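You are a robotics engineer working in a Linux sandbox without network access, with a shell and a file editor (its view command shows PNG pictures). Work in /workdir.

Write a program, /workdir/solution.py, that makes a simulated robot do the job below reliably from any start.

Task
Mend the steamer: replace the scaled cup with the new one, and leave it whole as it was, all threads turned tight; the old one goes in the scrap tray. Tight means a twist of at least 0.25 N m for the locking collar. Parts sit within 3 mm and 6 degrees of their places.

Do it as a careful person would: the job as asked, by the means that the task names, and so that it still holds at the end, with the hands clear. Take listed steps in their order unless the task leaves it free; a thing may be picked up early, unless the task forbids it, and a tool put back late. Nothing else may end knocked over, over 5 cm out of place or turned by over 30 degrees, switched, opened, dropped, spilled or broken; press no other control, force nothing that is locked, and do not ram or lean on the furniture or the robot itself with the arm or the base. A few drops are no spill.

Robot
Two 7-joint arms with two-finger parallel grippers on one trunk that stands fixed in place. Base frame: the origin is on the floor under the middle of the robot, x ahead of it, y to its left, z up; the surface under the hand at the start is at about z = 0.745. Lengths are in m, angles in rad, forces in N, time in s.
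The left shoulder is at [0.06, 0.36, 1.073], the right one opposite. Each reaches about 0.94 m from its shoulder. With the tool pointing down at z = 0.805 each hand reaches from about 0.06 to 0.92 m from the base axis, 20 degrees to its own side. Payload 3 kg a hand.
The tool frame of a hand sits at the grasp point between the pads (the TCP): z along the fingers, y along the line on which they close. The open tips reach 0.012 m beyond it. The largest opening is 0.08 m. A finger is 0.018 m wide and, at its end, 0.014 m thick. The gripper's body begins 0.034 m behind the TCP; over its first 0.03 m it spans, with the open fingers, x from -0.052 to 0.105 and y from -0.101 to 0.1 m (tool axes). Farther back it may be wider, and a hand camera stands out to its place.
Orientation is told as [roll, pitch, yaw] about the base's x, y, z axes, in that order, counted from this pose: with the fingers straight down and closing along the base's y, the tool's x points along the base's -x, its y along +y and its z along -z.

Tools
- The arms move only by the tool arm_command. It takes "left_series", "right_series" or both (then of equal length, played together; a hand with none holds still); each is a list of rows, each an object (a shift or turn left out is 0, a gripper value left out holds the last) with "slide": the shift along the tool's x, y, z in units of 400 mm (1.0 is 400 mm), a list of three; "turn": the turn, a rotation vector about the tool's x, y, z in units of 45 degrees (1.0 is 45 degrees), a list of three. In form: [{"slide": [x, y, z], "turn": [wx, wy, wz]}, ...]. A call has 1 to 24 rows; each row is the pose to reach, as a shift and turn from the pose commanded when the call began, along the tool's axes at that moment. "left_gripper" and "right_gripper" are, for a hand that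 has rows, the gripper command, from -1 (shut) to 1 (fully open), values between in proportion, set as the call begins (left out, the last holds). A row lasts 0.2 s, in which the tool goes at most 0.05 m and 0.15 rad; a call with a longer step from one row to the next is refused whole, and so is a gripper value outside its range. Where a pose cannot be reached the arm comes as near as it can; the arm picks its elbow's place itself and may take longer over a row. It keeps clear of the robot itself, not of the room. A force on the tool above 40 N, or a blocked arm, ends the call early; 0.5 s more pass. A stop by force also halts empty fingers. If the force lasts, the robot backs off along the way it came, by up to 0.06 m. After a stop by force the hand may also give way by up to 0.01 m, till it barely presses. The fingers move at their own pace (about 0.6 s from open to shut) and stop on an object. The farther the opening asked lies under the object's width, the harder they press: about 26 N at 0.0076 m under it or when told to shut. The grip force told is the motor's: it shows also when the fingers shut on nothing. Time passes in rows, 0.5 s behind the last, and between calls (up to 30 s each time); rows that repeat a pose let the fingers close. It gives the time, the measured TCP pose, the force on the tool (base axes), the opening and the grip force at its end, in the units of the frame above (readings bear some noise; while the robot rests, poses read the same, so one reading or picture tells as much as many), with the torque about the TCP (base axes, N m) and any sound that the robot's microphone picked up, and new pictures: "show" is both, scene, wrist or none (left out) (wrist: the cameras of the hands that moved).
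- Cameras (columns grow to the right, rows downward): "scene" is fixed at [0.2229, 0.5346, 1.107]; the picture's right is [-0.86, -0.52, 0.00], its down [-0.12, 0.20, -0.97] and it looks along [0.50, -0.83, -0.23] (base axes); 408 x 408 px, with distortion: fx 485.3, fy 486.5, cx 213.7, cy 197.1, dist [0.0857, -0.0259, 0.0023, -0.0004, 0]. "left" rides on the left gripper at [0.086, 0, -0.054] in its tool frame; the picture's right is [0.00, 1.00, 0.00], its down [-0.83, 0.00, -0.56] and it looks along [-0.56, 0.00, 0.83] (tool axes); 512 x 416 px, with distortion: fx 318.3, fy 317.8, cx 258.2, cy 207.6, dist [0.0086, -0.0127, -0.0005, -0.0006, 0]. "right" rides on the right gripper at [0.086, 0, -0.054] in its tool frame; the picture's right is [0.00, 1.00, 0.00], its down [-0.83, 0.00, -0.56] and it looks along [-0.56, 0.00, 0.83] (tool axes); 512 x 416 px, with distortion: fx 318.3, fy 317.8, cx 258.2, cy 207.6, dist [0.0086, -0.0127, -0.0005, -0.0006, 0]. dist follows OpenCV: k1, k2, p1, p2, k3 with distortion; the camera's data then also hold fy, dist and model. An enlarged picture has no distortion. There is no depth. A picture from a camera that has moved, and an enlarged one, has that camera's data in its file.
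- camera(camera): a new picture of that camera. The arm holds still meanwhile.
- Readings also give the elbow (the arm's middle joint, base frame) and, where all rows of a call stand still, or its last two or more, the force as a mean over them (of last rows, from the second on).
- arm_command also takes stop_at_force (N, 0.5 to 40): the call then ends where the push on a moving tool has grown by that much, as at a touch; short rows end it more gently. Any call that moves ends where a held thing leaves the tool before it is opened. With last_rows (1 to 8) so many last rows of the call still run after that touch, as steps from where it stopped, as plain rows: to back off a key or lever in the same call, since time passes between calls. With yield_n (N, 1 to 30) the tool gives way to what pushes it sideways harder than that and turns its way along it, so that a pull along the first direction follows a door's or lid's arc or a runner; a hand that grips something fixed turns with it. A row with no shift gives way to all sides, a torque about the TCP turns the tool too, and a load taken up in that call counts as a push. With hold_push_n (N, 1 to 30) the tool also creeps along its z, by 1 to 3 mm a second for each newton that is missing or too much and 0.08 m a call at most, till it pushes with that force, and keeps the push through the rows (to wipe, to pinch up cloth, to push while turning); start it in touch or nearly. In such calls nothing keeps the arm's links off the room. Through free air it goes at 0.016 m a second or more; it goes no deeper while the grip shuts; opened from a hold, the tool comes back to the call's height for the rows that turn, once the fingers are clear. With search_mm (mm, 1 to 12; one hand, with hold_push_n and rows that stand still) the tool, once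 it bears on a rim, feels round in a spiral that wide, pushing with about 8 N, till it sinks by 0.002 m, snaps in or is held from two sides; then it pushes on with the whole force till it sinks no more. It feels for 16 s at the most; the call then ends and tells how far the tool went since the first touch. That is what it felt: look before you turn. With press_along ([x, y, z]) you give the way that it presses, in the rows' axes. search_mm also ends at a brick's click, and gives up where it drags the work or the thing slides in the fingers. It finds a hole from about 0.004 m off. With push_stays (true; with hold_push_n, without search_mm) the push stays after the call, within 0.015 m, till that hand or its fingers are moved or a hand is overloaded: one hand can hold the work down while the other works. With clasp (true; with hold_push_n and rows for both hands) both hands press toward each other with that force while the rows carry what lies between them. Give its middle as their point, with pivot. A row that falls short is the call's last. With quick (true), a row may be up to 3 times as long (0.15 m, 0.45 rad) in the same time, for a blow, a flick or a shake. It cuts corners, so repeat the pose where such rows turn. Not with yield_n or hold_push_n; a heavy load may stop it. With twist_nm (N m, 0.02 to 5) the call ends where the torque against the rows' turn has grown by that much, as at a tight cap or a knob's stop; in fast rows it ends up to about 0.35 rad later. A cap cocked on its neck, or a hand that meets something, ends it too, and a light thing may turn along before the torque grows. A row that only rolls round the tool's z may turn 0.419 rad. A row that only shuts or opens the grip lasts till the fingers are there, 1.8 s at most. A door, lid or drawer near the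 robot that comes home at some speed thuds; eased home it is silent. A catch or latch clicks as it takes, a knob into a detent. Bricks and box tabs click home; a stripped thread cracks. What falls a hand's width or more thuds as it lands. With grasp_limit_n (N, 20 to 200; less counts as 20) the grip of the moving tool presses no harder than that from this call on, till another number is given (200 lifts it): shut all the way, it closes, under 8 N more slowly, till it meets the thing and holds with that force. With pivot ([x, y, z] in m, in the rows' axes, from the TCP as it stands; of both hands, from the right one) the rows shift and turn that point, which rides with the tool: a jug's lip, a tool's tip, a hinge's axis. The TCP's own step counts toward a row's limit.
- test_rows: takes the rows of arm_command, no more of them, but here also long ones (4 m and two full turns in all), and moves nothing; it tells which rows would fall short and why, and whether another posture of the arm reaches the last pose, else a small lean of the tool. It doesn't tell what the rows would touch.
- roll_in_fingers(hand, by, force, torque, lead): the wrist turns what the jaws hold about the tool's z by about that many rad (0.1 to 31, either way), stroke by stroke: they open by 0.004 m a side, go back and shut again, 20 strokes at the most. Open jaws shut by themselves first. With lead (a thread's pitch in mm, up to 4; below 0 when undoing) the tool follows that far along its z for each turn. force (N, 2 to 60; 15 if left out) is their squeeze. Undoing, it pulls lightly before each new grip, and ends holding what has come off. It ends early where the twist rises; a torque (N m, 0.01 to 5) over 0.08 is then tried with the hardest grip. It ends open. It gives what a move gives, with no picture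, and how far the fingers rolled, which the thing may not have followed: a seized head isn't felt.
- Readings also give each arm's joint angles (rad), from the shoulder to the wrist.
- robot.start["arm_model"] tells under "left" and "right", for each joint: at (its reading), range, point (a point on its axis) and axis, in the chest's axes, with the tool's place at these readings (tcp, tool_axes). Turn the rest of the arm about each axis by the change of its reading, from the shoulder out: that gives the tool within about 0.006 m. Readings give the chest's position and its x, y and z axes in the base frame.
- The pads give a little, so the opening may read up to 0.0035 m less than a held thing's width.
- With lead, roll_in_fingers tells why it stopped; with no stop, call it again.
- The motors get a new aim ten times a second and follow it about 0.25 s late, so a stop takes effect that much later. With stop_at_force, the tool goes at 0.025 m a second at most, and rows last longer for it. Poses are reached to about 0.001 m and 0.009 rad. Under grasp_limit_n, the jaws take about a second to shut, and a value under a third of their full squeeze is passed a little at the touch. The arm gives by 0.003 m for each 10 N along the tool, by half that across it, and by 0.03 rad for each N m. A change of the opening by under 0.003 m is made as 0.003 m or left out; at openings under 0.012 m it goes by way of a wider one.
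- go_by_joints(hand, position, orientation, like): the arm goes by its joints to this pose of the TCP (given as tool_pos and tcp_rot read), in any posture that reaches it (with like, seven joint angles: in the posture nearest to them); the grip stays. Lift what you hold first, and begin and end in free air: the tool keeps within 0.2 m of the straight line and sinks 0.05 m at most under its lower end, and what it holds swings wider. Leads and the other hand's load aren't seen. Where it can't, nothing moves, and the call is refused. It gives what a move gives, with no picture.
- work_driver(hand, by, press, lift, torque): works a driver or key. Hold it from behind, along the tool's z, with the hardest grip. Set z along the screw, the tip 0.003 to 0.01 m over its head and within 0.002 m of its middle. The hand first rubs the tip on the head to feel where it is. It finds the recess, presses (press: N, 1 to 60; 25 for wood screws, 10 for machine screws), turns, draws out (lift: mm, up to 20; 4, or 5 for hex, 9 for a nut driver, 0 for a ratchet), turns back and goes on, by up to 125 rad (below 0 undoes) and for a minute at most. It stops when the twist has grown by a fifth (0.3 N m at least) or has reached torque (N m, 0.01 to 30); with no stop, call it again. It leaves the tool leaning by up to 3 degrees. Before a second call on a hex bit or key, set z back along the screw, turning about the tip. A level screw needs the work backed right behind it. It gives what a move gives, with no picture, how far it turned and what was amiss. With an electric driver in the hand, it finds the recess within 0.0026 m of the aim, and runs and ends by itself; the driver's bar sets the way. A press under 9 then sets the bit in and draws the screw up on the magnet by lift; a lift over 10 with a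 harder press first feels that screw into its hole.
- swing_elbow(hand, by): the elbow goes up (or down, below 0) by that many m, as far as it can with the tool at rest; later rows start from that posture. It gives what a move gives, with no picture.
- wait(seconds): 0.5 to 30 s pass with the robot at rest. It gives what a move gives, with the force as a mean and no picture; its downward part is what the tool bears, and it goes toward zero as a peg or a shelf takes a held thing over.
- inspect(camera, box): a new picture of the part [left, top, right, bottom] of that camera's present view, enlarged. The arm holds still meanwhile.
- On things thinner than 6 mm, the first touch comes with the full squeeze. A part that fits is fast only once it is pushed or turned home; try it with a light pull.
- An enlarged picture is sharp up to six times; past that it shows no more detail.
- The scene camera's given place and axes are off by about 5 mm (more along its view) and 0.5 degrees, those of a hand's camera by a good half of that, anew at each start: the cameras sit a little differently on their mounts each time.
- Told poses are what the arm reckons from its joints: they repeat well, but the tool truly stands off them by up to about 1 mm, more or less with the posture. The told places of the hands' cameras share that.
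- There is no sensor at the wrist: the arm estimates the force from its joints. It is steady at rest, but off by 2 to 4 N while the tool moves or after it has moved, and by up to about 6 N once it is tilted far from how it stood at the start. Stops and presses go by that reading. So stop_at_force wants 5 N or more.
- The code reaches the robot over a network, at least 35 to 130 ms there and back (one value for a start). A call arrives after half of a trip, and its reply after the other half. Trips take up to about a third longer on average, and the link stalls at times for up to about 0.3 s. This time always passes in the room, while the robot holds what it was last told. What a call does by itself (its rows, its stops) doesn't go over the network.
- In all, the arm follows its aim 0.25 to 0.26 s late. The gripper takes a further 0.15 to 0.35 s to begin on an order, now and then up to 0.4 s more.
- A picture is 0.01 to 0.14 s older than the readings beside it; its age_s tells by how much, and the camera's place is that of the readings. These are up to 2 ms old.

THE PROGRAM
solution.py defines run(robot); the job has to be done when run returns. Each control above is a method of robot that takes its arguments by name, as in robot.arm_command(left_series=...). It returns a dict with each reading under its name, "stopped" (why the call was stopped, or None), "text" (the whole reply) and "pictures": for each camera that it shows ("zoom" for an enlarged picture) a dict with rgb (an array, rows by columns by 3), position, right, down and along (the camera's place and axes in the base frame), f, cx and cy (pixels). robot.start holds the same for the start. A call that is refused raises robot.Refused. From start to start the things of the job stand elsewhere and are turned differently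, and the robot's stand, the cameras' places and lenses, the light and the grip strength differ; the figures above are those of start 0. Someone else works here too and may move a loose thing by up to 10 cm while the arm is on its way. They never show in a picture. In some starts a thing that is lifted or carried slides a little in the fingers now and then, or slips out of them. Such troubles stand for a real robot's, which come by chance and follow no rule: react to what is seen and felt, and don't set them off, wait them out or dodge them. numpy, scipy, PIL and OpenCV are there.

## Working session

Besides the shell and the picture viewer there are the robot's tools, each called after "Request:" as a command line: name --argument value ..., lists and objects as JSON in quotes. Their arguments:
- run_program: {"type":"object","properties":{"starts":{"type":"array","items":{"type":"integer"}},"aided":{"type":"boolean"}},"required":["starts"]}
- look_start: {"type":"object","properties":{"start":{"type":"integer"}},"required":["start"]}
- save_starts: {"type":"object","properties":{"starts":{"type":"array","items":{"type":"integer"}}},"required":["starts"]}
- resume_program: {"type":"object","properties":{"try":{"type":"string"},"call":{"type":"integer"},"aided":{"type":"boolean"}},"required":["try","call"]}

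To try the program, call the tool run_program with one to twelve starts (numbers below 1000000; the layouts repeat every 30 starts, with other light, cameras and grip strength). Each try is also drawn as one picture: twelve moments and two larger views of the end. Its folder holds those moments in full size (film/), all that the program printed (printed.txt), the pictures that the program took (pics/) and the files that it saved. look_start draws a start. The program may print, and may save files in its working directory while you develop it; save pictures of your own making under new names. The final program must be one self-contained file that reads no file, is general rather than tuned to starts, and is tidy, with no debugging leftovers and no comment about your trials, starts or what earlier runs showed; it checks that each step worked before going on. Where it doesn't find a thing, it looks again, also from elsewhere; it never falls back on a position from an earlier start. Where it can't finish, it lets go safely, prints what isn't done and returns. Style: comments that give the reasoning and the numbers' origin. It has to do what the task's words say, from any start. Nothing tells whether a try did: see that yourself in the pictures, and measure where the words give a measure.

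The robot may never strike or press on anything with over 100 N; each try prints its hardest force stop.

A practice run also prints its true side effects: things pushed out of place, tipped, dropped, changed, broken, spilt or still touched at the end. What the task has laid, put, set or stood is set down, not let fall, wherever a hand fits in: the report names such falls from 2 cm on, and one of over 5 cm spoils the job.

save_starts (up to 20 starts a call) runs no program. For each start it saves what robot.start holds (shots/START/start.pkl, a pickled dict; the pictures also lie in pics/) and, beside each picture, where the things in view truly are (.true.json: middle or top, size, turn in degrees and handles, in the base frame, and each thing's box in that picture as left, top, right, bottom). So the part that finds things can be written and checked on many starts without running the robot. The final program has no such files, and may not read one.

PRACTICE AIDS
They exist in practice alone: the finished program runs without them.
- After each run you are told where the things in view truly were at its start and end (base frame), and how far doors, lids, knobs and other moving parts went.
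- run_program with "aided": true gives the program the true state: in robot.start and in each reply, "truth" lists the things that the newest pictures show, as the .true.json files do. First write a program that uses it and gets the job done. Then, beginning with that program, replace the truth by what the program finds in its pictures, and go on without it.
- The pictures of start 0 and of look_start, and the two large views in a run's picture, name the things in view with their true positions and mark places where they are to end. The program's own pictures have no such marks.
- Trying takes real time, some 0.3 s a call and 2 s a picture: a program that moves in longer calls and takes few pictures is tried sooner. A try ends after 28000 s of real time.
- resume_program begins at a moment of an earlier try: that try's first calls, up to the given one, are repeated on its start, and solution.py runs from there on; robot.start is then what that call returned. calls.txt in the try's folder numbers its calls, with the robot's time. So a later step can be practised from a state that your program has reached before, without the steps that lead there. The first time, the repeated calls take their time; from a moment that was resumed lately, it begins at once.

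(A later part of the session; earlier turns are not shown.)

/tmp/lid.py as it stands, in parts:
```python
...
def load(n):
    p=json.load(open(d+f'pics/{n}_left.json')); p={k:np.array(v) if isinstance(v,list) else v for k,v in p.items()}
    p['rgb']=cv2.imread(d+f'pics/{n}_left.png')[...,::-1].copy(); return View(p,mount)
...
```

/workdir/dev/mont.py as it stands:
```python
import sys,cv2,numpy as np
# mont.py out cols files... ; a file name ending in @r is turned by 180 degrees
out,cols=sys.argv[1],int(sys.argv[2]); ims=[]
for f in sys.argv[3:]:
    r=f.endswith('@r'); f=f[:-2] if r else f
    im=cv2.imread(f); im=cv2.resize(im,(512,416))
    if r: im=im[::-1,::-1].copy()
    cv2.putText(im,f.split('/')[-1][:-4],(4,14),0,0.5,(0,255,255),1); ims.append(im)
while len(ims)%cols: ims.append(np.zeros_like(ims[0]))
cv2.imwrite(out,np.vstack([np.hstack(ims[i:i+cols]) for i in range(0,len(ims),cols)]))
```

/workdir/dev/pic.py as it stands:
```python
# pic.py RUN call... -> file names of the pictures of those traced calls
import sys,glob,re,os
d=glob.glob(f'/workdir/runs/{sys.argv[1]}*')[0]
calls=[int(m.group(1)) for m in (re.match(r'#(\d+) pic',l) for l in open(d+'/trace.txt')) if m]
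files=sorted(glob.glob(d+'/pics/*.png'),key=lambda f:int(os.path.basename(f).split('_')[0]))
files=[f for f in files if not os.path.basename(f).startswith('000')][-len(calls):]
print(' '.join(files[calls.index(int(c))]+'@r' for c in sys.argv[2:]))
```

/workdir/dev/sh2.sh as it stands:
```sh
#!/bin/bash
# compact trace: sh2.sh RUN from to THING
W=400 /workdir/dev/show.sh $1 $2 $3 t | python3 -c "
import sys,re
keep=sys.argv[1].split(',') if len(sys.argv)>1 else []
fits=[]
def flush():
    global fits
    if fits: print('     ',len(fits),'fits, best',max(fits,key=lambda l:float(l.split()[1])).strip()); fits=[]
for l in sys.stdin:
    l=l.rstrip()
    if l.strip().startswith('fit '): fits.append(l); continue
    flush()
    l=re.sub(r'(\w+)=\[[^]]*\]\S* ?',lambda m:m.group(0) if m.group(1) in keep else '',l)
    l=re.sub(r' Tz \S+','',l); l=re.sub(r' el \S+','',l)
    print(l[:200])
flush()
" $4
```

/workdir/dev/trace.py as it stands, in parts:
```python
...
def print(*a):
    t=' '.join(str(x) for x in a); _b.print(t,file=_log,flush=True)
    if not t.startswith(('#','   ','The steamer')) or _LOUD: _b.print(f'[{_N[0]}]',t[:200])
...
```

Request:
run_program --starts '[131,132,135,142,144,145,146,147,148,149]' --aided true

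```text
start 131: the program ran to its end; ended at 474 s after 317 calls; force stops 0; side effects: none; picture: runs/057_start131/film.png
truly, at the start (base frame, m): new cup middle [0.745, 0.211, 0.781], turned 142.0 degrees; vent lid middle [0.71, 0.06, 0.872], turned -90.0 degrees; locking collar middle [0.71, 0.06, 0.866], turned -90.0 degrees; face hood middle [0.71, 0.06, 0.935], turned -90.0 degrees; scrap top [0.625, -0.215, 0.758], turned -90.0 degrees; scrap tray middle [0.625, -0.215, 0.765], turned -90.0 degrees; steamer base middle [0.71, 0.06, 0.796], turned -90.0 degrees; grey work board middle [0.69, 0.04, 0.749], turned -90.0 degrees
truly, at the end (base frame, m): vent lid middle [0.716, 0.055, 0.872], turned -92.0 degrees; locking collar middle [0.716, 0.056, 0.866], turned -10.0 degrees; face hood middle [0.716, 0.056, 0.935], turned -94.0 degrees; scaled cup middle [0.627, -0.212, 0.785], turned -107.0 degrees; scrap top [0.626, -0.216, 0.758], turned -90.0 degrees

start 132: the program ran to its end; ended at 489 s after 309 calls; force stops 0; side effects: none; picture: runs/057_start132/film.png
truly, at the start (base frame, m): new cup middle [0.635, 0.272, 0.781], turned -37.0 degrees; vent lid middle [0.66, 0.01, 0.872], turned -90.0 degrees; locking collar middle [0.66, 0.01, 0.866], turned -90.0 degrees; face hood middle [0.66, 0.01, 0.935], turned -90.0 degrees; scrap top [0.575, -0.265, 0.758], turned -90.0 degrees; scrap tray middle [0.575, -0.265, 0.765], turned -90.0 degrees
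truly, at the end (base frame, m): vent lid middle [0.662, 0.008, 0.872], turned -93.0 degrees; locking collar middle [0.663, 0.008, 0.866], turned -11.0 degrees; face hood middle [0.663, 0.008, 0.935], turned -94.0 degrees; scaled cup middle [0.575, -0.262, 0.785], turned -110.0 degrees; scrap top [0.576, -0.265, 0.758], turned -90.0 degrees

start 135: the program ran to its end; ended at 492 s after 321 calls; force stops 0; side effects: none; picture: runs/057_start135/film.png
truly, at the start (base frame, m): new cup middle [0.684, 0.191, 0.781], turned -165.0 degrees; vent lid middle [0.76, -0.09, 0.872], turned -90.0 degrees; locking collar middle [0.76, -0.09, 0.866], turned -90.0 degrees; face hood middle [0.76, -0.09, 0.935], turned -90.0 degrees; scrap top [0.675, -0.365, 0.758], turned -90.0 degrees
truly, at the end (base frame, m): new cup middle [0.764, -0.088, 0.826], turned 174.0 degrees; vent lid middle [0.764, -0.088, 0.872], turned -93.0 degrees; locking collar middle [0.764, -0.088, 0.866], turned -102.0 degrees; face hood middle [0.764, -0.088, 0.935], turned -89.0 degrees; scaled cup middle [0.677, -0.362, 0.785], turned -111.0 degrees; scrap top [0.676, -0.364, 0.758], turned -90.0 degrees
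[139] put on the new cup: the new cup is no longer where it was

start 142: the program ran to its end; ended at 1611 s after 515 calls; force stops 0; side effects: none; picture: runs/057_start142/film.png
truly, at the start (base frame, m): new cup middle [0.643, 0.072, 0.781], turned 79.0 degrees; locking collar middle [0.66, -0.04, 0.866], turned -90.0 degrees; face hood middle [0.66, -0.04, 0.935], turned -90.0 degrees; scrap top [0.575, -0.315, 0.758], turned -90.0 degrees; steamer base middle [0.66, -0.04, 0.796], turned -90.0 degrees; scrap tray middle [0.575, -0.315, 0.765], turned -90.0 degrees; grey work board middle [0.64, -0.06, 0.749], turned -90.0 degrees
truly, at the end (base frame, m): new cup middle [0.661, -0.039, 0.826], turned 151.0 degrees; herb basket middle [0.461, 0.096, 0.774], turned -166.0 degrees; vent lid middle [0.441, 0.116, 0.759], turned 169.0 degrees; locking collar middle [0.679, -0.53, 0.781], turned -135.0 degrees; face hood middle [0.419, 0.052, 0.789], turned -66.0 degrees; scaled cup middle [0.576, -0.312, 0.785], turned -110.0 degrees; scrap top [0.575, -0.315, 0.758], turned -90.0 degrees
sket 0.12 [ 0.497 -0.264  0.784] 67.3
[257] ! perched herb basket 0.14 [0.638 0.007 0.776] 117.0
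[266] ! perched herb basket 0.11 [ 0.504 -0.259  0.779] 79.0
[272] ! perched herb basket 0.27 [ 0.621 -0.052  0.775] 9.1
[280] ! perched herb basket 0.17 [ 0.499 -0.311  0.782] 108.5
[286] ! perched herb basket 0.13 [ 0.503 -0.299  0.78 ] 80.9
[294] ! perched herb basket 0.15 [ 0.511 -0.287  0.784] 73.3
[300] ! perched herb basket 0.07 [ 0.462 -0.232  0.787] 114.0
[300] put on the herb basket: the herb basket is not to be found
[309] ! perched herb basket 0.02 [0.541 0.036 0.783] 69.0
[317] ! perched herb basket 0.08 [ 0.504 -0.263  0.779] 78.2
[327] ! perched herb basket 0.38 [0.657 0.009 0.776] 112.7
[335] ! perched herb basket 0.1 [ 0.504 -0.258  0.777] 78.8
[341] ! perched herb basket 0.55 [ 0.625 -0.055  0.773] 10.3
[349] ! perched herb basket 0.21 [ 0.498 -0.329  0.789] 107.4
[355] ! perched herb basket 0.13 [ 0.502 -0.294  0.783] 82.5
[364] ! perched herb basket 0.13 [ 0.498 -0.291  0.782] 69.4
[370] ! perched herb basket 0.07 [ 0.442 -0.244  0.781] 22.8
[370] put on the herb basket: the herb basket is not to be found
[379] ! perched herb basket 0.02 [0.578 0.049 0.775] 11.1
[387] ! perched herb basket 0.09 [ 0.504 -0.264  0.778] 79.2
[398] ! perched herb basket 0.35 [0.655 0.011 0.78 ] 66.7
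[406] ! perched herb basket 0.1 [ 0.497 -0.264  0.785] 67.0
[412] ! perched herb basket 0.58 [ 0.629 -0.059  0.775] 24.9
[421] ! perched herb basket 0.21 [ 0.498 -0.334  0.79 ] 106.7
[427] ! perched herb basket 0.15 [ 0.499 -0.295  0.781] 69.4
[435] ! perched herb basket 0.14 [ 0.498 -0.286  0.781] 69.2
[441] ! perched herb basket 0.07 [ 0.462 -0.233  0.786] 113.8
[441] put on the herb basket: the herb basket is not to be found
[450] ! perched herb basket 0.03 [0.538 0.039 0.788] 111.9
[458] ! perched herb basket 0.11 [ 0.497 -0.265  0.786] 67.2
[468] ! perched herb basket 0.36 [0.649 0.012 0.778] 68.3
[476] ! perched herb basket 0.09 [ 0.504 -0.256  0.779] 77.5
[482] ! perched herb basket 0.54 [ 0.626 -0.057  0.773] 20.3
[490] ! perched herb basket 0.11 [ 0.512 -0.294  0.783] 74.0
[496] ! perched herb basket 0.25 [ 0.507 -0.328  0.774] 66.9
[505] ! perched herb basket 0.14 [ 0.499 -0.277  0.778] 68.9
[511] ! perched herb basket 0.1 [ 0.462 -0.21   0.783] 64.4
[511] put on the herb basket: the herb basket is not to be found
[515] Not done: put on the herb basket; put on the locking collar; tighten the collar; put on the face hood; press the hood home; check the work

start 144: the program ran to its end; ended at 462 s after 315 calls; force stops 0; side effects: none; picture: runs/057_start144/film.png
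truly, at the start (base frame, m): new cup middle [0.705, 0.267, 0.781], turned 4.0 degrees; vent lid middle [0.71, 0.06, 0.872], turned -90.0 degrees; locking collar middle [0.71, 0.06, 0.866], turned -90.0 degrees; face hood middle [0.71, 0.06, 0.935], turned -90.0 degrees; scrap top [0.625, -0.215, 0.758], turned -90.0 degrees; scrap tray middle [0.625, -0.215, 0.765], turned -90.0 degrees; steamer base middle [0.71, 0.06, 0.796], turned -90.0 degrees; grey work board middle [0.69, 0.04, 0.749], turned -90.0 degrees
truly, at the end (base frame, m): vent lid middle [0.713, 0.058, 0.872], turned -91.0 degrees; locking collar middle [0.713, 0.058, 0.866], turned -7.0 degrees; face hood middle [0.713, 0.058, 0.935], turned -94.0 degrees; scaled cup middle [0.626, -0.212, 0.785], turned -107.0 degrees; scrap top [0.626, -0.215, 0.758], turned -90.0 degrees
[286] put on the face hood: the face hood has caught 7 mm short of its place

start 145: the program ran to its end; ended at 490 s after 332 calls; force stops 0; side effects: none; picture: runs/057_start145/film.png
truly, at the start (base frame, m): new cup middle [0.705, 0.086, 0.781], turned -19.0 degrees; vent lid middle [0.66, -0.04, 0.872], turned -90.0 degrees; locking collar middle [0.66, -0.04, 0.866], turned -90.0 degrees; face hood middle [0.66, -0.04, 0.935], turned -90.0 degrees; scrap top [0.575, -0.315, 0.758], turned -90.0 degrees; scrap tray middle [0.575, -0.315, 0.765], turned -90.0 degrees; steamer base middle [0.66, -0.04, 0.796], turned -90.0 degrees; grey work board middle [0.64, -0.06, 0.749], turned -90.0 degrees
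truly, at the end (base frame, m): new cup middle [0.663, -0.037, 0.826], turned 12.0 degrees; vent lid middle [0.664, -0.037, 0.872], turned -105.0 degrees; locking collar middle [0.664, -0.038, 0.866], turned -99.0 degrees; face hood middle [0.664, -0.038, 0.935], turned -84.0 degrees; scaled cup middle [0.578, -0.312, 0.785], turned -112.0 degrees; scrap top [0.576, -0.314, 0.758], turned -90.0 degrees
[102] take off the herb basket: the right arm cannot get to [0.38 0.18 0.79]
[110] take off the herb basket: the right arm cannot get to [0.38 0.18 0.79]

start 146: the program ran to its end; ended at 432 s after 284 calls; force stops 0; side effects: none; picture: runs/057_start146/film.png
truly, at the start (base frame, m): new cup middle [0.67, 0.194, 0.781], turned -165.0 degrees; vent lid middle [0.76, -0.09, 0.872], turned -90.0 degrees; locking collar middle [0.76, -0.09, 0.866], turned -90.0 degrees; face hood middle [0.76, -0.09, 0.935], turned -90.0 degrees; scrap top [0.675, -0.365, 0.758], turned -90.0 degrees; scrap tray middle [0.675, -0.365, 0.765], turned -90.0 degrees
truly, at the end (base frame, m): new cup middle [0.763, -0.089, 0.826], turned 174.0 degrees; vent lid middle [0.763, -0.089, 0.872], turned -91.0 degrees; locking collar middle [0.763, -0.089, 0.866], turned -95.0 degrees; face hood middle [0.763, -0.089, 0.935], turned -90.0 degrees; scaled cup middle [0.676, -0.363, 0.785], turned -111.0 degrees; scrap top [0.676, -0.364, 0.758], turned -90.0 degrees
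[139] put on the new cup: the new cup is no longer where it was

start 147: the program ran to its end; ended at 440 s after 290 calls; force stops 0; side effects: none; picture: runs/057_start147/film.png
truly, at the start (base frame, m): new cup middle [0.733, 0.219, 0.781], turned 152.0 degrees; vent lid middle [0.71, 0.01, 0.872], turned -90.0 degrees; locking collar middle [0.71, 0.01, 0.866], turned -90.0 degrees; face hood middle [0.71, 0.01, 0.935], turned -90.0 degrees; scrap top [0.625, -0.265, 0.758], turned -90.0 degrees; scrap tray middle [0.625, -0.265, 0.765], turned -90.0 degrees
truly, at the end (base frame, m): vent lid middle [0.714, 0.008, 0.872], turned -91.0 degrees; locking collar middle [0.714, 0.009, 0.866], turned -10.0 degrees; face hood middle [0.714, 0.009, 0.935], turned -96.0 degrees; scaled cup middle [0.626, -0.262, 0.785], turned -105.0 degrees; scrap top [0.626, -0.265, 0.758], turned -90.0 degrees

start 148: the program ran to its end; ended at 495 s after 332 calls; force stops 0; side effects: none; picture: runs/057_start148/film.png
truly, at the start (base frame, m): new cup middle [0.731, 0.185, 0.781], turned 57.0 degrees; vent lid middle [0.76, -0.04, 0.872], turned -90.0 degrees; locking collar middle [0.76, -0.04, 0.866], turned -90.0 degrees; face hood middle [0.76, -0.04, 0.935], turned -90.0 degrees; scrap top [0.675, -0.315, 0.758], turned -90.0 degrees; scrap tray middle [0.675, -0.315, 0.765], turned -90.0 degrees
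truly, at the end (base frame, m): new cup middle [0.764, -0.037, 0.826], turned 38.0 degrees; vent lid middle [0.764, -0.036, 0.872], turned -92.0 degrees; locking collar middle [0.765, -0.037, 0.866], turned -111.0 degrees; face hood middle [0.765, -0.037, 0.935], turned -88.0 degrees; scaled cup middle [0.675, -0.311, 0.785], turned -108.0 degrees; scrap top [0.676, -0.314, 0.758], turned -90.0 degrees
[287] put on the face hood: the face hood is no longer where it was

start 149: the program ran to its end; ended at 458 s after 294 calls; force stops 0; side effects: none; picture: runs/057_start149/film.png
truly, at the start (base frame, m): new cup middle [0.718, 0.217, 0.781], turned 38.0 degrees; vent lid middle [0.76, 0.01, 0.872], turned -90.0 degrees; locking collar middle [0.76, 0.01, 0.866], turned -90.0 degrees; face hood middle [0.76, 0.01, 0.935], turned -90.0 degrees; scrap top [0.675, -0.265, 0.758], turned -90.0 degrees; scrap tray middle [0.675, -0.265, 0.765], turned -90.0 degrees; steamer base middle [0.76, 0.01, 0.796], turned -90.0 degrees
truly, at the end (base frame, m): vent lid middle [0.764, 0.007, 0.872], turned -91.0 degrees; locking collar middle [0.763, 0.008, 0.866], turned -5.0 degrees; face hood middle [0.763, 0.008, 0.935], turned -97.0 degrees; scaled cup middle [0.678, -0.264, 0.785], turned -108.0 degrees; scrap top [0.676, -0.265, 0.758], turned -90.0 degrees
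```

```bash
cd /workdir; head -12 runs/057_start142/printed.txt; cat dev/show.sh; dev/sh2.sh 057_start142 176 215 basket,lid,hood | cut -c1-230
```

```text
[163] put on the herb basket: the herb basket slipped out of the fingers
[172] ! perched herb basket 0.02 [0.543 0.037 0.787] 68.2
[182] ! perched herb basket 0.33 [0.65  0.008 0.777] 117.3
[188] ! perched herb basket 0.11 [ 0.504 -0.259  0.778] 77.7
[196] ! perched herb basket 0.11 [ 0.497 -0.264  0.785] 67.0
[202] ! perched herb basket 0.49 [ 0.626 -0.058  0.775] 21.0
[210] ! perched herb basket 0.21 [ 0.499 -0.334  0.791] 104.8
[216] ! perched herb basket 0.13 [ 0.498 -0.284  0.781] 69.6
[224] ! perched herb basket 0.15 [ 0.498 -0.287  0.781] 69.4
[230] ! perched herb basket 0.08 [ 0.464 -0.226  0.779] 69.4
[230] put on the herb basket: the herb basket is not to be found
[239] ! perched herb basket 0.02 [0.578 0.04  0.775] 11.9
#!/bin/bash
# usage: show.sh RUNPREFIX from to
d=$(ls -d /workdir/runs/$1* | tail -1); cut -c1-400 $(find $d -name trace.txt | head -1) | awk -v a=${2:-0} -v b=${3:-9999} '/^#/{n=substr($1,2)+0} n>=a&&n<=b' | if [ -z "$4" ]; then sed 's/ \(new\|base\|hood\|collar\|basket\|sca\|tray\|top\)=.*//'; else cat; fi | cut -c1-${W:-220}
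#176 pic right look_at<close_look<see_part basket=[0.461 0.096 0.774]127y-166 lid=[0.441 0.116 0.759]136y169 hood=[0.419 0.052 0.789]y-66 
      100 fits, best fit 0.94 [0.6538 -0.0029 0.7741]
#177 315.3 r go<travel<look_at [0.6359 0.0171 0.8921] [0.00 0.01 1.83] F [1 -1 -1] w 0.0714 q[0.2 0.7 0.5 1.6 -0.4 0.9 -1.0]
#178 320.4 r go<travel<look_at [0.6293 0.0266 0.8919] [0.01 0.00 -0.71] F [0 -1 0] w 0.0714 q[0.6 0.6 0.0 1.6 -0.0 0.9 1.3]
#179 321.5 r go<travel<look_at [0.6277 0.0260 0.8902] [-0.00 0.01 -0.71] F [1 -0 0] w 0.0714 q[0.6 0.6 0.0 1.6 -0.0 0.9 1.3]
#180 pic right look_at<perched<second_look hood=[0.419 0.052 0.789]y-66 
#181 326.7 r go<travel<look_at [0.6391 0.0100 0.8905] [-0.00 0.01 1.88] F [-1 -0 -1] w 0.0714 q[0.2 0.7 0.5 1.6 -0.4 0.9 -1.1]
#182 pic right look_at<perched<second_look basket=[0.461 0.096 0.774]127y-166 hood=[0.419 0.052 0.789]y-66 
      96 fits, best fit 0.45 [0.6255 0.0171 0.7704]
! perched herb basket 0.33 [0.65  0.008 0.777] 117.3
#183 332.3 r go<travel<look_at [0.4959 -0.2404 0.8870] [0.00 -0.00 0.00] F [1 -0 -0] w 0.0714 q[0.0 0.1 0.3 2.6 -0.0 0.5 0.3]
#184 pic right look_at<close_look<see_part hood=[0.419 0.052 0.789]y-66 
      100 fits, best fit 0.28 [0.4789 -0.2606 0.7656]
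#185 336.6 r go<travel<look_at [0.4950 -0.2313 0.8906] [-0.00 0.00 -1.04] F [0 -1 -1] w 0.0714 q[0.1 0.1 0.2 2.6 -0.0 0.5 1.3]
#186 pic right look_at<perched<second_look hood=[0.419 0.052 0.789]y-66 
#187 341.8 r go<travel<look_at [0.5012 -0.2504 0.8905] [0.00 0.00 1.57] F [0 0 -0] w 0.0714 q[-0.0 0.1 0.3 2.5 -0.0 0.5 -1.3]
#188 pic right look_at<perched<second_look basket=[0.461 0.096 0.774]127y-166 hood=[0.419 0.052 0.789]y-66 
      96 fits, best fit 0.13 [0.4849 -0.2632 0.7803]
! perched herb basket 0.11 [ 0.504 -0.259  0.778] 77.7
#189 348.4 r go<travel<overviews [0.4112 0.1003 1.1207] [-0.00 -0.00 -0.10] F [-1 -2 0] w 0.0714 q[0.3 0.1 0.7 1.9 -0.1 1.2 1.1]
#190 pic right overviews<guesses<see_part basket=[0.461 0.096 0.774]127y-166 lid=[0.441 0.116 0.759]136y169 hood=[0.419 0.052 0.789]y-66 
#191 375.9 r go<travel<look_at [0.4940 -0.2422 0.8859] [0.00 0.01 0.01] F [-1 1 0] w 0.0714 q[-0.0 0.1 0.3 2.6 -0.0 0.5 0.3]
#192 pic right look_at<close_look<see_part hood=[0.419 0.052 0.789]y-66 
      100 fits, best fit 0.29 [0.4779 -0.2653 0.7724]
#193 380.3 r go<travel<look_at [0.4926 -0.2329 0.8910] [0.01 -0.01 -1.04] F [-1 -2 -1] w 0.0714 q[0.0 0.0 0.3 2.6 -0.0 0.5 1.3]
#194 pic right look_at<perched<second_look hood=[0.419 0.052 0.789]y-66 
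#195 385.5 r go<travel<look_at [0.4983 -0.2520 0.8903] [0.00 0.00 1.56] F [-1 0 -2] w 0.0714 q[-0.1 0.0 0.3 2.6 -0.0 0.5 -1.3]
#196 pic right look_at<perched<second_look basket=[0.461 0.096 0.774]127y-166 hood=[0.419 0.052 0.789]y-66 
      96 fits, best fit 0.14 [0.4842 -0.2642 0.7817]
! perched herb basket 0.11 [ 0.497 -0.264  0.785] 67.0
#197 391.1 r go<travel<look_at [0.5974 -0.0463 0.8874] [0.00 0.00 0.27] F [0 -2 -0] w 0.0714 q[0.3 0.5 0.3 1.9 -0.2 0.8 0.4]
#198 pic right look_at<close_look<see_part hood=[0.419 0.052 0.789]y-66 
      100 fits, best fit 0.84 [0.6087 -0.0113 0.7638]
#199 395.6 r go<travel<look_at [0.5959 -0.0375 0.8907] [0.01 0.00 -0.78] F [0 -1 -1] w 0.0714 q[0.5 0.5 0.1 1.9 -0.1 0.8 1.4]
#200 pic right look_at<perched<second_look hood=[0.419 0.052 0.789]y-66 
#201 400.9 r go<travel<look_at [0.6047 -0.0551 0.8905] [0.00 0.00 1.82] F [-1 -2 0] w 0.0714 q[0.0 0.5 0.5 1.9 -0.4 0.8 -1.1]
#202 pic right look_at<perched<second_look basket=[0.461 0.096 0.774]127y-166 hood=[0.419 0.052 0.789]y-66 
      96 fits, best fit 0.80 [0.6229 -0.0562 0.7548]
! perched herb basket 0.49 [ 0.626 -0.058  0.775] 21.0
#203 406.8 r go<travel<overviews [0.3006 -0.0944 1.1208] [0.00 0.00 0.29] F [-1 -0 -0] w 0.0714 q[0.1 -0.8 0.6 2.5 0.4 1.3 0.2]
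#204 pic right overviews<guesses<see_part hood=[0.419 0.052 0.789]y-66 
#205 439.6 r go<travel<look_at [0.4898 -0.3290 0.8872] [0.00 0.00 0.00] F [1 -1 -0] w 0.0714 q[-0.4 0.0 0.5 2.6 -0.0 0.5 0.1]
#206 pic right look_at<close_look<see_part hood=[0.419 0.052 0.789]y-66 
      100 fits, best fit 0.41 [0.4891 -0.3192 0.7639]
#207 444.5 r go<travel<look_at [0.4915 -0.3199 0.8912] [0.00 0.00 -1.23] F [-1 -0 -1] w 0.0714 q[-0.4 -0.0 0.5 2.6 0.0 0.5 1.3]
#208 pic right look_at<perched<second_look hood=[0.419 0.052 0.789]y-66 
#209 449.7 r go<travel<look_at [0.4911 -0.3389 0.8904] [-0.00 0.00 1.37] F [-1 0 -1] w 0.0714 q[-0.3 -0.0 0.4 2.6 -0.0 0.5 -1.3]
#210 pic right look_at<perched<second_look hood=[0.419 0.052 0.789]y-66 
      96 fits, best fit 0.38 [0.5121 -0.3339 0.7944]
! perched herb basket 0.21 [ 0.499 -0.334  0.791] 104.8
#211 454.9 r go<travel<look_at [0.4898 -0.2851 0.8878] [-0.00 0.00 0.00] F [-0 -0 2] w 0.0714 q[-0.3 0.0 0.4 2.6 -0.0 0.5 0.2]
#212 pic right look_at<close_look<see_part hood=[0.419 0.052 0.789]y-66 
      100 fits, best fit 0.40 [0.4847 -0.3002 0.7722]
#213 459.9 r go<travel<look_at [0.4889 -0.2752 0.8904] [0.00 0.00 -1.13] F [-1 -2 0] w 0.0714 q[-0.2 0.0 0.4 2.6 -0.0 0.5 1.3]
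#214 pic right look_at<perched<second_look hood=[0.419 0.052 0.789]y-66 
#215 465.2 r go<travel<look_at [0.4932 -0.2954 0.8905] [0.00 0.00 1.47] F [-0 0 -2] w 0.0714 q[-0.2 0.0 0.4 2.6 -0.0 0.5 -1.3]
```

```bash
cd /workdir; dev/sh2.sh 057_start142 150 176 basket,lid | cut -c1-230;  python3 dev/mont.py dev/m.png 2 $(python3 dev/pic.py 057_start142 168 174 176 190)
```

```text
#150 244.6 r go<let_go<put_on [0.6618 -0.0384 0.8789] [0.00 0.01 0.49] F [0 0 -0] w 0.0718 q[0.3 0.7 0.3 1.7 -0.2 0.9 0.1]
#151 245.7 r go<travel<look_at [0.6616 -0.0387 0.8823] [0.00 0.01 0.49] F [-0 -0 -1] w 0.0718 q[0.3 0.6 0.3 1.7 -0.2 0.9 0.1]
#152 248.3 r go<travel<look_at [0.4289 0.1768 0.8811] [0.00 0.00 0.97] F [-0 -0 0] w 0.0718 q[0.6 0.6 0.4 1.8 -0.3 0.8 0.2]
#153 249.3 r go<travel<look_at [0.4281 0.1781 0.8766] [0.00 0.00 0.97] F [1 -1 1] w 0.0718 q[0.6 0.6 0.4 1.8 -0.3 0.8 0.2]
#154 pic right look_at<close_look<see_part basket=[0.429 0.176 0.759]y-30 lid=[0.429 0.177 0.780]y-30 
      4 fits, best fit 0.77 [0.4305 0.1765 0.7443]
#156 251.2 r go<travel<approach [0.4302 0.1767 0.8197] [0.00 0.00 0.77] F [0 -1 -0] w 0.0718 q[0.6 0.7 0.3 1.8 -0.3 0.7 0.4]
#157 252.0 r set_fingers<approach<grasp [0.4302 0.1766 0.8198] [0.00 0.00 0.77] F [0 -2 -0] w 0.0718 q[0.6 0.7 0.3 1.8 -0.3 0.7 0.4]
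#158 pic right approach<grasp<fetch basket=[0.429 0.176 0.759]y-30 lid=[0.429 0.177 0.780]y-30 
      1 fits, best fit 0.64 [0.4306 0.1765 0.7440]
#159 255.1 r approach<grasp<fetch [0.4304 0.1766 0.7736] [-0.00 -0.00 0.77] F [-1 -1 0] w 0.0718 q[0.7 0.8 0.3 1.8 -0.4 0.6 0.4]
#160 257.0 r set_fingers<shut_on<grasp [0.4302 0.1766 0.7734] [0.00 -0.01 0.77] F [0 -1 -0] w 0.0512 q[0.7 0.8 0.3 1.8 -0.4 0.6 0.4]
#161 258.8 r go<fetch<put_in [0.4310 0.1760 0.7984] [0.00 -0.01 0.76] F [1 -1 -1] w 0.0512 q[0.7 0.7 0.3 1.8 -0.4 0.7 0.4]
#162 261.0 r go<travel<line_up [0.4307 0.1764 0.8785] [0.00 -0.01 0.76] F [0 -1 -1] w 0.0512 q[0.6 0.6 0.4 1.8 -0.3 0.8 0.4]
#163 263.2 r go<travel<line_up [0.5600 0.0551 0.8892] [0.00 -0.01 0.61] F [-2 -0 -1] w 0.0 q[0.4 0.5 0.3 1.8 -0.2 0.8 0.2] heard: thud | stopped in row 8 (right hand): the held thing left the tool; th
put on the herb basket: the herb basket slipped out of the fingers
#164 265.0 l back_off<attempt<run [0.3398 0.3796 1.1433] [0.00 0.00 0.00] F [0 2 -0] w 0.08 q[0.1 -0.9 -0.1 2.6 -0.1 1.4 0.0]
#165 266.4 r set_fingers<back_off<attempt [0.5600 0.0550 0.8892] [0.00 -0.01 0.61] F [-2 -1 -1] w 0.0714 q[0.4 0.5 0.3 1.8 -0.2 0.8 0.2]
#166 268.1 r back_off<attempt<run [0.5601 0.0542 0.9291] [0.00 -0.01 0.61] F [-1 -1 -1] w 0.0714 q[0.4 0.5 0.3 1.8 -0.2 0.9 0.2]
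#167 269.3 r go<travel<look_at [0.5580 0.0535 0.8751] [0.00 -0.00 0.69] F [0 0 1] w 0.0714 q[0.4 0.6 0.3 1.8 -0.2 0.8 0.1]
#168 pic right look_at<close_look<see_part basket=[0.461 0.096 0.774]127y-166 
      100 fits, best fit 0.03 [0.5916 0.0441 0.7742]
#169 274.3 r go<travel<look_at [0.5516 0.0609 0.8915] [0.00 -0.00 -0.60] F [0 -1 -2] w 0.0714 q[0.6 0.5 0.1 1.8 -0.1 0.8 1.4]
#170 pic right look_at<perched<second_look basket=[0.461 0.096 0.774]127y-166 
#171 279.5 r go<travel<look_at [0.5648 0.0464 0.8909] [0.00 0.00 1.99] F [0 -0 -1] w 0.0714 q[0.2 0.6 0.5 1.8 -0.4 0.8 -1.1]
#172 pic right look_at<perched<second_look basket=[0.461 0.096 0.774]127y-166 lid=[0.441 0.116 0.759]136y169 
      96 fits, best fit 0.05 [0.5433 0.0499 0.7815]
! perched herb basket 0.02 [0.543 0.037 0.787] 68.2
#173 286.2 r go<travel<overviews [0.4408 0.0555 1.1198] [0.00 0.00 -0.00] F [1 -2 -2] w 0.0714 q[0.4 0.0 0.5 1.9 -0.0 1.2 0.8]
#174 pic right overviews<guesses<see_part basket=[0.461 0.096 0.774]127y-166 lid=[0.441 0.116 0.759]136y169 
#175 313.4 r go<travel<look_at [0.6362 0.0173 0.8866] [0.00 0.01 1.83] F [1 -1 -0] w 0.0714 q[0.2 0.7 0.5 1.6 -0.4 0.9 -1.0]
#176 pic right look_at<close_look<see_part basket=[0.461 0.096 0.774]127y-166 lid=[0.441 0.116 0.759]136y169 
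      100 fits, best fit 0.94 [0.6538 -0.0029 0.7741]
```

View /workdir/dev/m.png

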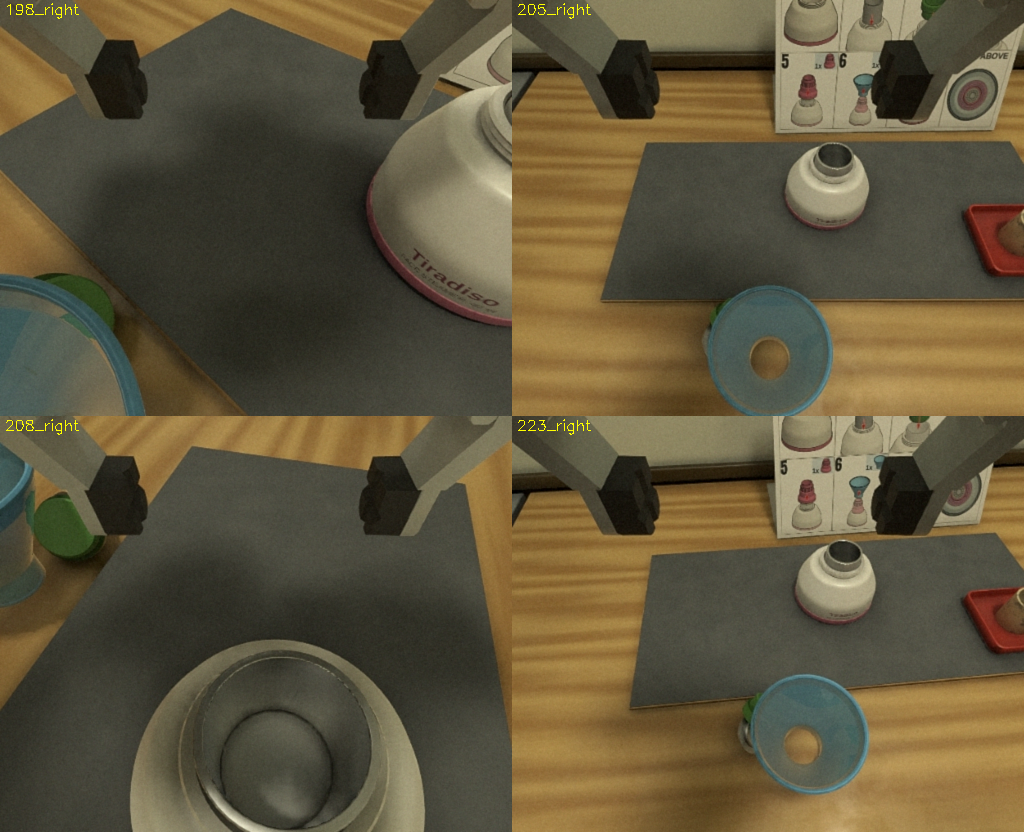

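```bash
cd /workdir; W=330 dev/show.sh 057_start145 94 116 | grep -v "^ *fit" | cut -c1-300; echo; W=260 dev/show.sh 057_start144 274 300 t| grep -v "^ *fit" | sed -E 's/(new|sca|lid|tray|basket|collar)=\[[^]]*\][^ ]* ?//g; s/ el [-0-9.]+//'
```

```text
#94 158.9 r go<lift_off<fetch [0.6608 -0.0398 0.8942] [-0.00 0.00 0.49] F [-1 0 -2] Tz -0.01 w 0.0501 el -0.27 q[0.3 0.6 0.2 1.7 -0.2 0.9 0.1] 
#95 pic right lift_off<fetch<take_off
       find_held 0.69 [0.6615 -0.0396 0.8639] tilt 1.1  shift [-0.8 -0.3 0.7]
#97 163.3 r go<travel<set_down [0.3799 0.1801 0.8905] [0.00 0.02 0.83] F [-1 0 1] Tz 0.02 w 0.0501 el -0.20 q[0.7 0.5 0.4 1.9 -0.3 0.8 0.4] 
#98 164.8 r go<travel<set_down [0.3802 0.1797 0.7993] [-0.01 0.02 0.84] F [0 0 0] Tz -0.06 w 0.0501 el -0.17 q[0.7 0.7 0.3 1.9 -0.4 0.7 0.4] 
#99 pic right set_down<carry_away<take_off
       find_held 0.72 [0.3804 0.1800 0.7691] tilt 0.2  shift [-0.2 0.3 -0.1]
#100 166.5 r go<set_down<carry_away [0.3797 0.1841 0.7950] [-0.04 0.02 0.84] F [-1 5 13] Tz 0.18 w 0.0501 el -0.16 q[0.7 0.7 0.3 1.9 -0.4 0.7 0.4] 
#101 167.6 r go<set_down<carry_away [0.3804 0.1839 0.7954] [-0.03 0.01 0.84] F [-2 10 26] Tz 0.32 w 0.0501 el -0.16 q[0.7 0.7 0.3 1.9 -0.4 0.7 0.4] 
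#102 168.8 r go<set_down<carry_away [0.3800 0.1834 0.7945] [-0.04 0.01 0.84] F [-2 16 37] Tz 0.62 w 0.0501 el -0.16 q[0.7 0.7 0.3 1.9 -0.4 0.7 0.4] 
take off the herb basket: the right arm cannot get to [0.38 0.18 0.79]
#103 170.4 l back_off<attempt<run [0.3403 0.3806 1.1438] [0.00 0.00 -0.01] F [-1 -0 -2] Tz -0.17 w 0.08 el 0.37 q[0.0 -0.9 -0.1 2.6 -0.1 1.4 -0.0] 
#104 172.3 r back_off<attempt<run [0.3815 0.1702 0.8112] [0.05 0.03 0.82] F [-0 -0 -1] Tz -0.15 w 0.0501 el -0.18 q[0.6 0.7 0.4 1.9 -0.3 0.7 0.4] 
#106 173.4 r go<travel<set_down [0.3803 0.1798 0.7979] [-0.01 0.01 0.84] F [-2 0 0] Tz -0.03 w 0.0501 el -0.17 q[0.7 0.7 0.3 1.9 -0.4 0.7 0.4] 
#107 pic right set_down<carry_away<take_off
       find_held 0.72 [0.3807 0.1798 0.7678] tilt 0.5  shift [0.2 -0.4 -0.1]
#108 175.1 r go<set_down<carry_away [0.3805 0.1832 0.7936] [-0.03 0.02 0.84] F [0 4 11] Tz 0.31 w 0.0501 el -0.16 q[0.7 0.7 0.3 1.9 -0.4 0.7 0.4] 
#109 176.2 r go<set_down<carry_away [0.3809 0.1830 0.7940] [-0.03 0.02 0.84] F [1 9 21] Tz 0.60 w 0.0501 el -0.17 q[0.7 0.7 0.3 1.9 -0.4 0.7 0.4] 
#110 177.4 r go<set_down<carry_away [0.3807 0.1824 0.7932] [-0.03 0.02 0.85] F [2 13 30] Tz 0.99 w 0.0501 el -0.17 q[0.7 0.7 0.3 1.9 -0.4 0.7 0.5] 
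take off the herb basket: the right arm cannot get to [0.38 0.18 0.79]
#111 179.0 l back_off<attempt<run [0.3406 0.3806 1.1438] [0.00 0.00 -0.01] F [-0 -1 -2] Tz 0.03 w 0.08 el 0.37 q[0.0 -0.9 -0.1 2.6 -0.1 1.4 -0.0] 
#112 180.9 r back_off<attempt<run [0.3796 0.1718 0.8137] [0.06 0.02 0.81] F [-2 0 -1] Tz -0.11 w 0.0501 el -0.19 q[0.6 0.6 0.4 1.9 -0.3 0.6 0.4] 
#114 182.0 r go<travel<set_down [0.3795 0.1795 0.7987] [-0.00 0.02 0.83] F [-1 0 -0] Tz 0.03 w 0.0501 el -0.17 q[0.7 0.7 0.4 1.9 -0.4 0.7 0.4] 
#115 pic right set_down<carry_away<take_off
       find_held 0.71 [0.3799 0.1796 0.7684] tilt 0.1  shift [-0.1 -0.0 0.2]
#116 183.7 r go<set_down<carry_away [0.3802 0.1803 0.7870] [-0.00 0.02 0.83] F [-1 1 1] Tz 0.00 w 0.0501 el -0.17 q[0.7 0.7 0.3 1.9 -0.4 0.6 0.4] 

#274 407.6 l approach<grasp<fetch [0.4795 0.0536 0.8196] [-0.47 0.01 -0.36] F [-1 -1 2] Tz 0.24 w 0.0296 q[0.1 0.4 0.4 2.3 0.7 0.5 -0.5] 
#275 408.7 l set_fingers<shut_on<grasp [0.4795 0.0536 0.8194] [-0.47 0.01 -0.36] F [-1 -1 2] Tz 0.24 w 0.0029 q[0.1 0.4 0.4 2.3 0.7 0.5 -0.5] 
#276 410.6 l go<fetch<put_in [0.4797 0.0536 0.8405] [-0.47 0.01 -0.36] F [-2 1 -0] Tz 0.29 w 0.0029 q[0.1 0.4 0.4 2.3 0.7 0.5 -0.5] 
#277 412.6 l go<travel<pass_low [0.6033 0.0856 0.8390] [-0.46 0.01 -0.18] F [0 -1 -1] Tz 0.02 w 0.0029 q[0.1 0.5 0.3 2.0 0.6 0.6 -0.3] 
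#278 415.1 l go<travel<line_up [0.6025 0.0861 0.9847] [-0.46 0.01 -0.18] F [-2 -1 -0] Tz 0.17 w 0.0029 q[0.1 0.3 0.3 2.0 0.5 0.9 -0.1] 
#279 416.9 l go<travel<line_up [0.7149 0.1112 0.9897] [-0.47 0.00 -0.06] F [-2 0 0] Tz 0.13 w 0.0029 q[0.1 0.5 0.2 1.6 0.4 1.0 -0.0] 
#280 pic left line_up<put_on<put_in hood=[0.711 0.057 0.962]1y-93 base=[0.713 0.058 0.796]y-92 
       find_held 0.57 [0.7124 0.0562 0.9158] tilt 2.0  shift [-0.8 -0.9 4.0]
#281 418.2 l go<travel<line_up [0.7181 0.1149 0.9894] [-0.47 0.04 -0.07] F [-2 -1 -0] Tz 0.23 w 0.0029 q[0.1 0.5 0.2 1.6 0.4 1.0 -0.0] 
#282 pic left line_up<put_on<put_in hood=[0.713 0.060 0.961]1y-93 base=[0.713 0.058 0.796]y-92 
       find_held 0.72 [0.7109 0.0623 0.9191] tilt 1.2  shift [1.7 0.1 -4.1]
#283 419.5 l go<travel<line_up [0.7180 0.1128 0.9846] [-0.47 0.02 -0.06] F [-2 1 0] Tz 0.23 w 0.0029 q[0.1 0.5 0.2 1.6 0.4 1.0 -0.0] 
#284 420.6 l put_on<put_in<attempt [0.7191 0.1130 0.9792] [-0.47 0.02 -0.06] F [-1 -1 1] Tz 0.22 w 0.0029 q[0.1 0.5 0.2 1.6 0.4 1.0 -0.0] 
#285 421.9 l lower<put_on<put_in [0.7188 0.1132 0.9733] [-0.47 0.02 -0.06] F [-1 1 -1] Tz 0.11 w 0.0029 q[0.1 0.5 0.2 1.6 0.4 1.0 -0.0] stopped in row 4 (left hand): force
#286 423.0 l lower<put_on<put_in [0.7187 0.1136 0.9722] [-0.47 0.03 -0.07] F [-4 -1 1] Tz 0.02 w 0.0029 q[0.1 0.6 0.2 1.6 0.4 1.0 -0.0] stopped in row 3 (left hand): force
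put on the face hood: the face hood has caught 7 mm short of its place
#287 424.6 l back_off<attempt<run [0.7187 0.1135 0.9723] [-0.47 0.02 -0.07] F [-4 -1 1] Tz 0.02 w 0.0029 q[0.1 0.6 0.2 1.6 0.4 1.0 -0.0] 
#288 426.3 l back_off<attempt<run [0.7185 0.1135 1.0120] [-0.47 0.02 -0.07] F [1 1 0] Tz 0.02 w 0.0029 q[0.1 0.5 0.2 1.6 0.4 1.0 -0.0] 
#289 427.3 l go<travel<line_up [0.7185 0.1135 0.9911] [-0.47 0.02 -0.07] F [-2 -0 -0] Tz 0.17 w 0.0029 q[0.1 0.5 0.2 1.6 0.4 1.0 -0.0] 
#290 pic left line_up<put_on<put_in hood=[0.714 0.058 0.963]y-93 base=[0.713 0.058 0.796]y-92 
       find_held 0.70 [0.7126 0.0598 0.9212] tilt 0.4  shift [0.4 -0.9 0.1]
#291 428.6 l go<travel<line_up [0.7182 0.1127 0.9850] [-0.47 0.03 -0.06] F [-0 2 -0] Tz 0.15 w 0.0029 q[0.1 0.5 0.2 1.6 0.4 1.0 -0.0] 
#292 429.7 l put_on<put_in<attempt [0.7187 0.1131 0.9788] [-0.46 0.01 -0.06] F [-2 2 -1] Tz 0.37 w 0.0029 q[0.1 0.5 0.2 1.6 0.4 1.0 -0.0] 
#293 431.0 l lower<put_on<put_in [0.7182 0.1134 0.9730] [-0.46 0.02 -0.06] F [-2 0 -0] Tz 0.23 w 0.0029 q[0.1 0.5 0.2 1.6 0.4 1.0 -0.0] stopped in row 4 (left hand): force
#294 432.6 l lower<put_on<put_in [0.7179 0.1134 0.9643] [-0.47 0.02 -0.07] F [-2 -1 2] Tz 0.07 w 0.0029 q[0.1 0.6 0.2 1.6 0.4 0.9 -0.0] stopped in row 5 (left hand): force
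#295 433.7 l set_fingers<let_go<put_on [0.7179 0.1134 0.9643] [-0.46 0.02 -0.06] F [-1 -1 2] Tz 0.12 w 0.0299 q[0.1 0.6 0.2 1.6 0.4 0.9 -0.0] 
#296 435.2 l go<let_go<put_on [0.7201 0.1335 1.0056] [-0.46 0.02 -0.06] F [-2 -0 0] Tz 0.18 w 0.0299 q[0.1 0.5 0.2 1.6 0.4 1.0 -0.0] 
#297 436.2 l go<travel<look_at [0.7201 0.1336 1.0148] [-0.46 0.02 -0.07] F [-2 2 1] Tz 0.33 w 0.0299 q[0.1 0.5 0.2 1.6 0.4 1.0 -0.0] 
#298 438.0 l go<travel<look_at [0.6892 0.0707 1.0165] [-0.00 0.00 -0.43] F [-0 0 1] Tz -0.02 w 0.0299 q[0.3 0.5 0.1 1.5 -0.1 1.1 0.0] 
#299 438.9 l go<travel<look_at [0.6886 0.0716 1.0106] [-0.00 0.00 -0.43] F [-1 -1 2] Tz 0.02 w 0.0299 q[0.3 0.5 0.1 1.5 -0.1 1.1 0.0] 
#300 pic left look_at<close_look<see_steamer hood=[0.713 0.058 0.936]y-94 base=[0.713 0.058 0.796]y-92 
```

```bash
cd /workdir; ls shots | tr '\n' ' '; python3 - <<'EOF'
import json,glob
for s in sorted(glob.glob('shots/*'),key=lambda s:int(s.split('/')[1])):
    T={}
    for f in glob.glob(s+'/pics/*.true.json'):
        d=json.load(open(f)); d=d if isinstance(d,list) else d.get('things',d)
        for t in d: T[t['name']]=t
    g=lambda n:[round(x,3) for x in (T[n].get('centre') or T[n].get('middle'))[:2]] if n in T else None
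    b=T.get('grey work board')
    print(s[6:],'S',g('locking collar') or g('face hood'),'new',g('new cup'),'board',b and (g('grey work board'),b['size']), 'leaf', g('leaflet'))
EOF
```

```text
0 1 10 11 12 13 14 15 16 17 18 19 2 20 21 22 23 24 25 26 27 28 29 3 4 5 6 7 8 9 0 S [0.76, -0.09] new [0.705, 0.125] board ([0.74, -0.11], [0.68, 0.3, 0.009]) leaf None
1 S [0.81, -0.09] new [0.818, 0.026] board None leaf None
2 S [0.76, 0.11] new [0.689, 0.251] board None leaf None
3 S [0.66, -0.09] new [0.714, 0.036] board None leaf None
4 S [0.71, -0.04] new [0.702, 0.187] board None leaf None
5 S [0.71, -0.04] new [0.695, 0.196] board None leaf None
6 S [0.81, 0.11] new [0.85, 0.25] board None leaf None
7 S [0.76, 0.11] new [0.676, 0.255] board None leaf None
8 S [0.66, 0.11] new [0.596, 0.345] board None leaf None
9 S [0.71, 0.01] new [0.714, 0.179] board None leaf None
10 S [0.71, 0.11] new [0.673, 0.229] board None leaf None
11 S [0.71, 0.06] new [0.745, 0.211] board None leaf None
12 S [0.66, 0.01] new [0.635, 0.272] board ([0.64, -0.01], [0.68, 0.3, 0.009]) leaf [0.915, -0.09]
13 S [0.76, 0.11] new [0.676, 0.385] board None leaf None
14 S [0.71, 0.01] new [0.684, 0.137] board ([0.69, -0.01], [0.68, 0.3, 0.009]) leaf None
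15 S [0.76, -0.09] new [0.684, 0.191] board None leaf None
16 S [0.66, 0.01] new [0.623, 0.246] board ([0.64, -0.01], [0.68, 0.3, 0.009]) leaf None
17 S [0.76, 0.01] new [0.71, 0.187] board ([0.74, -0.01], [0.68, 0.3, 0.009]) leaf None
18 S [0.71, 0.01] new [0.639, 0.153] board None leaf None
19 S [0.76, -0.04] new [0.769, 0.101] board None leaf None
20 S [0.71, -0.09] new [0.694, 0.054] board None leaf None
21 S [0.76, -0.04] new [0.762, 0.203] board None leaf None
22 S [0.66, -0.04] new [0.643, 0.072] board None leaf None
23 S [0.76, -0.04] new [0.678, 0.101] board None leaf None
24 S [0.71, 0.06] new [0.705, 0.267] board ([0.69, 0.04], [0.68, 0.3, 0.009]) leaf None
25 S [0.66, -0.04] new [0.705, 0.086] board ([0.64, -0.06], [0.68, 0.3, 0.009]) leaf None
26 S [0.76, -0.09] new [0.67, 0.194] board None leaf None
27 S [0.71, 0.01] new [0.733, 0.219] board None leaf None
28 S [0.76, -0.04] new [0.731, 0.185] board None leaf None
29 S [0.76, 0.01] new [0.718, 0.217] board None leaf None
```

```bash
cd /workdir; cat > /tmp/sp.py <<'EOF'
import pickle,glob,numpy as np,cv2
ims=[]
for d in sorted(glob.glob('runs/057_*'))[:10]:
    st=pickle.load(open(d+'/states.pkl','rb')); s=st[4][2]
    im=np.full((300,520,3),255,np.uint8); P=lambda p:(int(260-p[1]*340),int(360-p[0]*340))
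    for p in s['spots']: cv2.circle(im,P(p),1,(120,200,240),-1)
    b=s['base'][0]; cv2.rectangle(im,P(b[:2]+[.13,.32]),P(b[:2]+[-.17,-.36]),(150,150,150),1); cv2.circle(im,P(b),22,(0,0,0),1)
    cv2.circle(im,P(s['tray']),20,(0,0,255),1)
    for (pose,_,_),r,c in zip(s['parts'],(26,26,26,38,63),((0,100,150),(90,90,90),(0,160,0),(160,60,220),(220,120,0))):
        if pose: cv2.circle(im,P(pose[0]),int(r*.34),c,2)
    sh=(0.06,0.36) if s['arms'][0][1] else (0.06,-0.36)
    for r in (.55,.75): cv2.circle(im,P(sh),int(r*340),(200,200,200),1)
    cv2.putText(im,d[9:],(4,14),0,.5,(0,0,0)); ims.append(im)
cv2.imwrite('dev/m.png',np.vstack([np.hstack(ims[i:i+2]) for i in range(0,8,2)]))
EOF
python3 /tmp/sp.py
```

```text
(no output)
```

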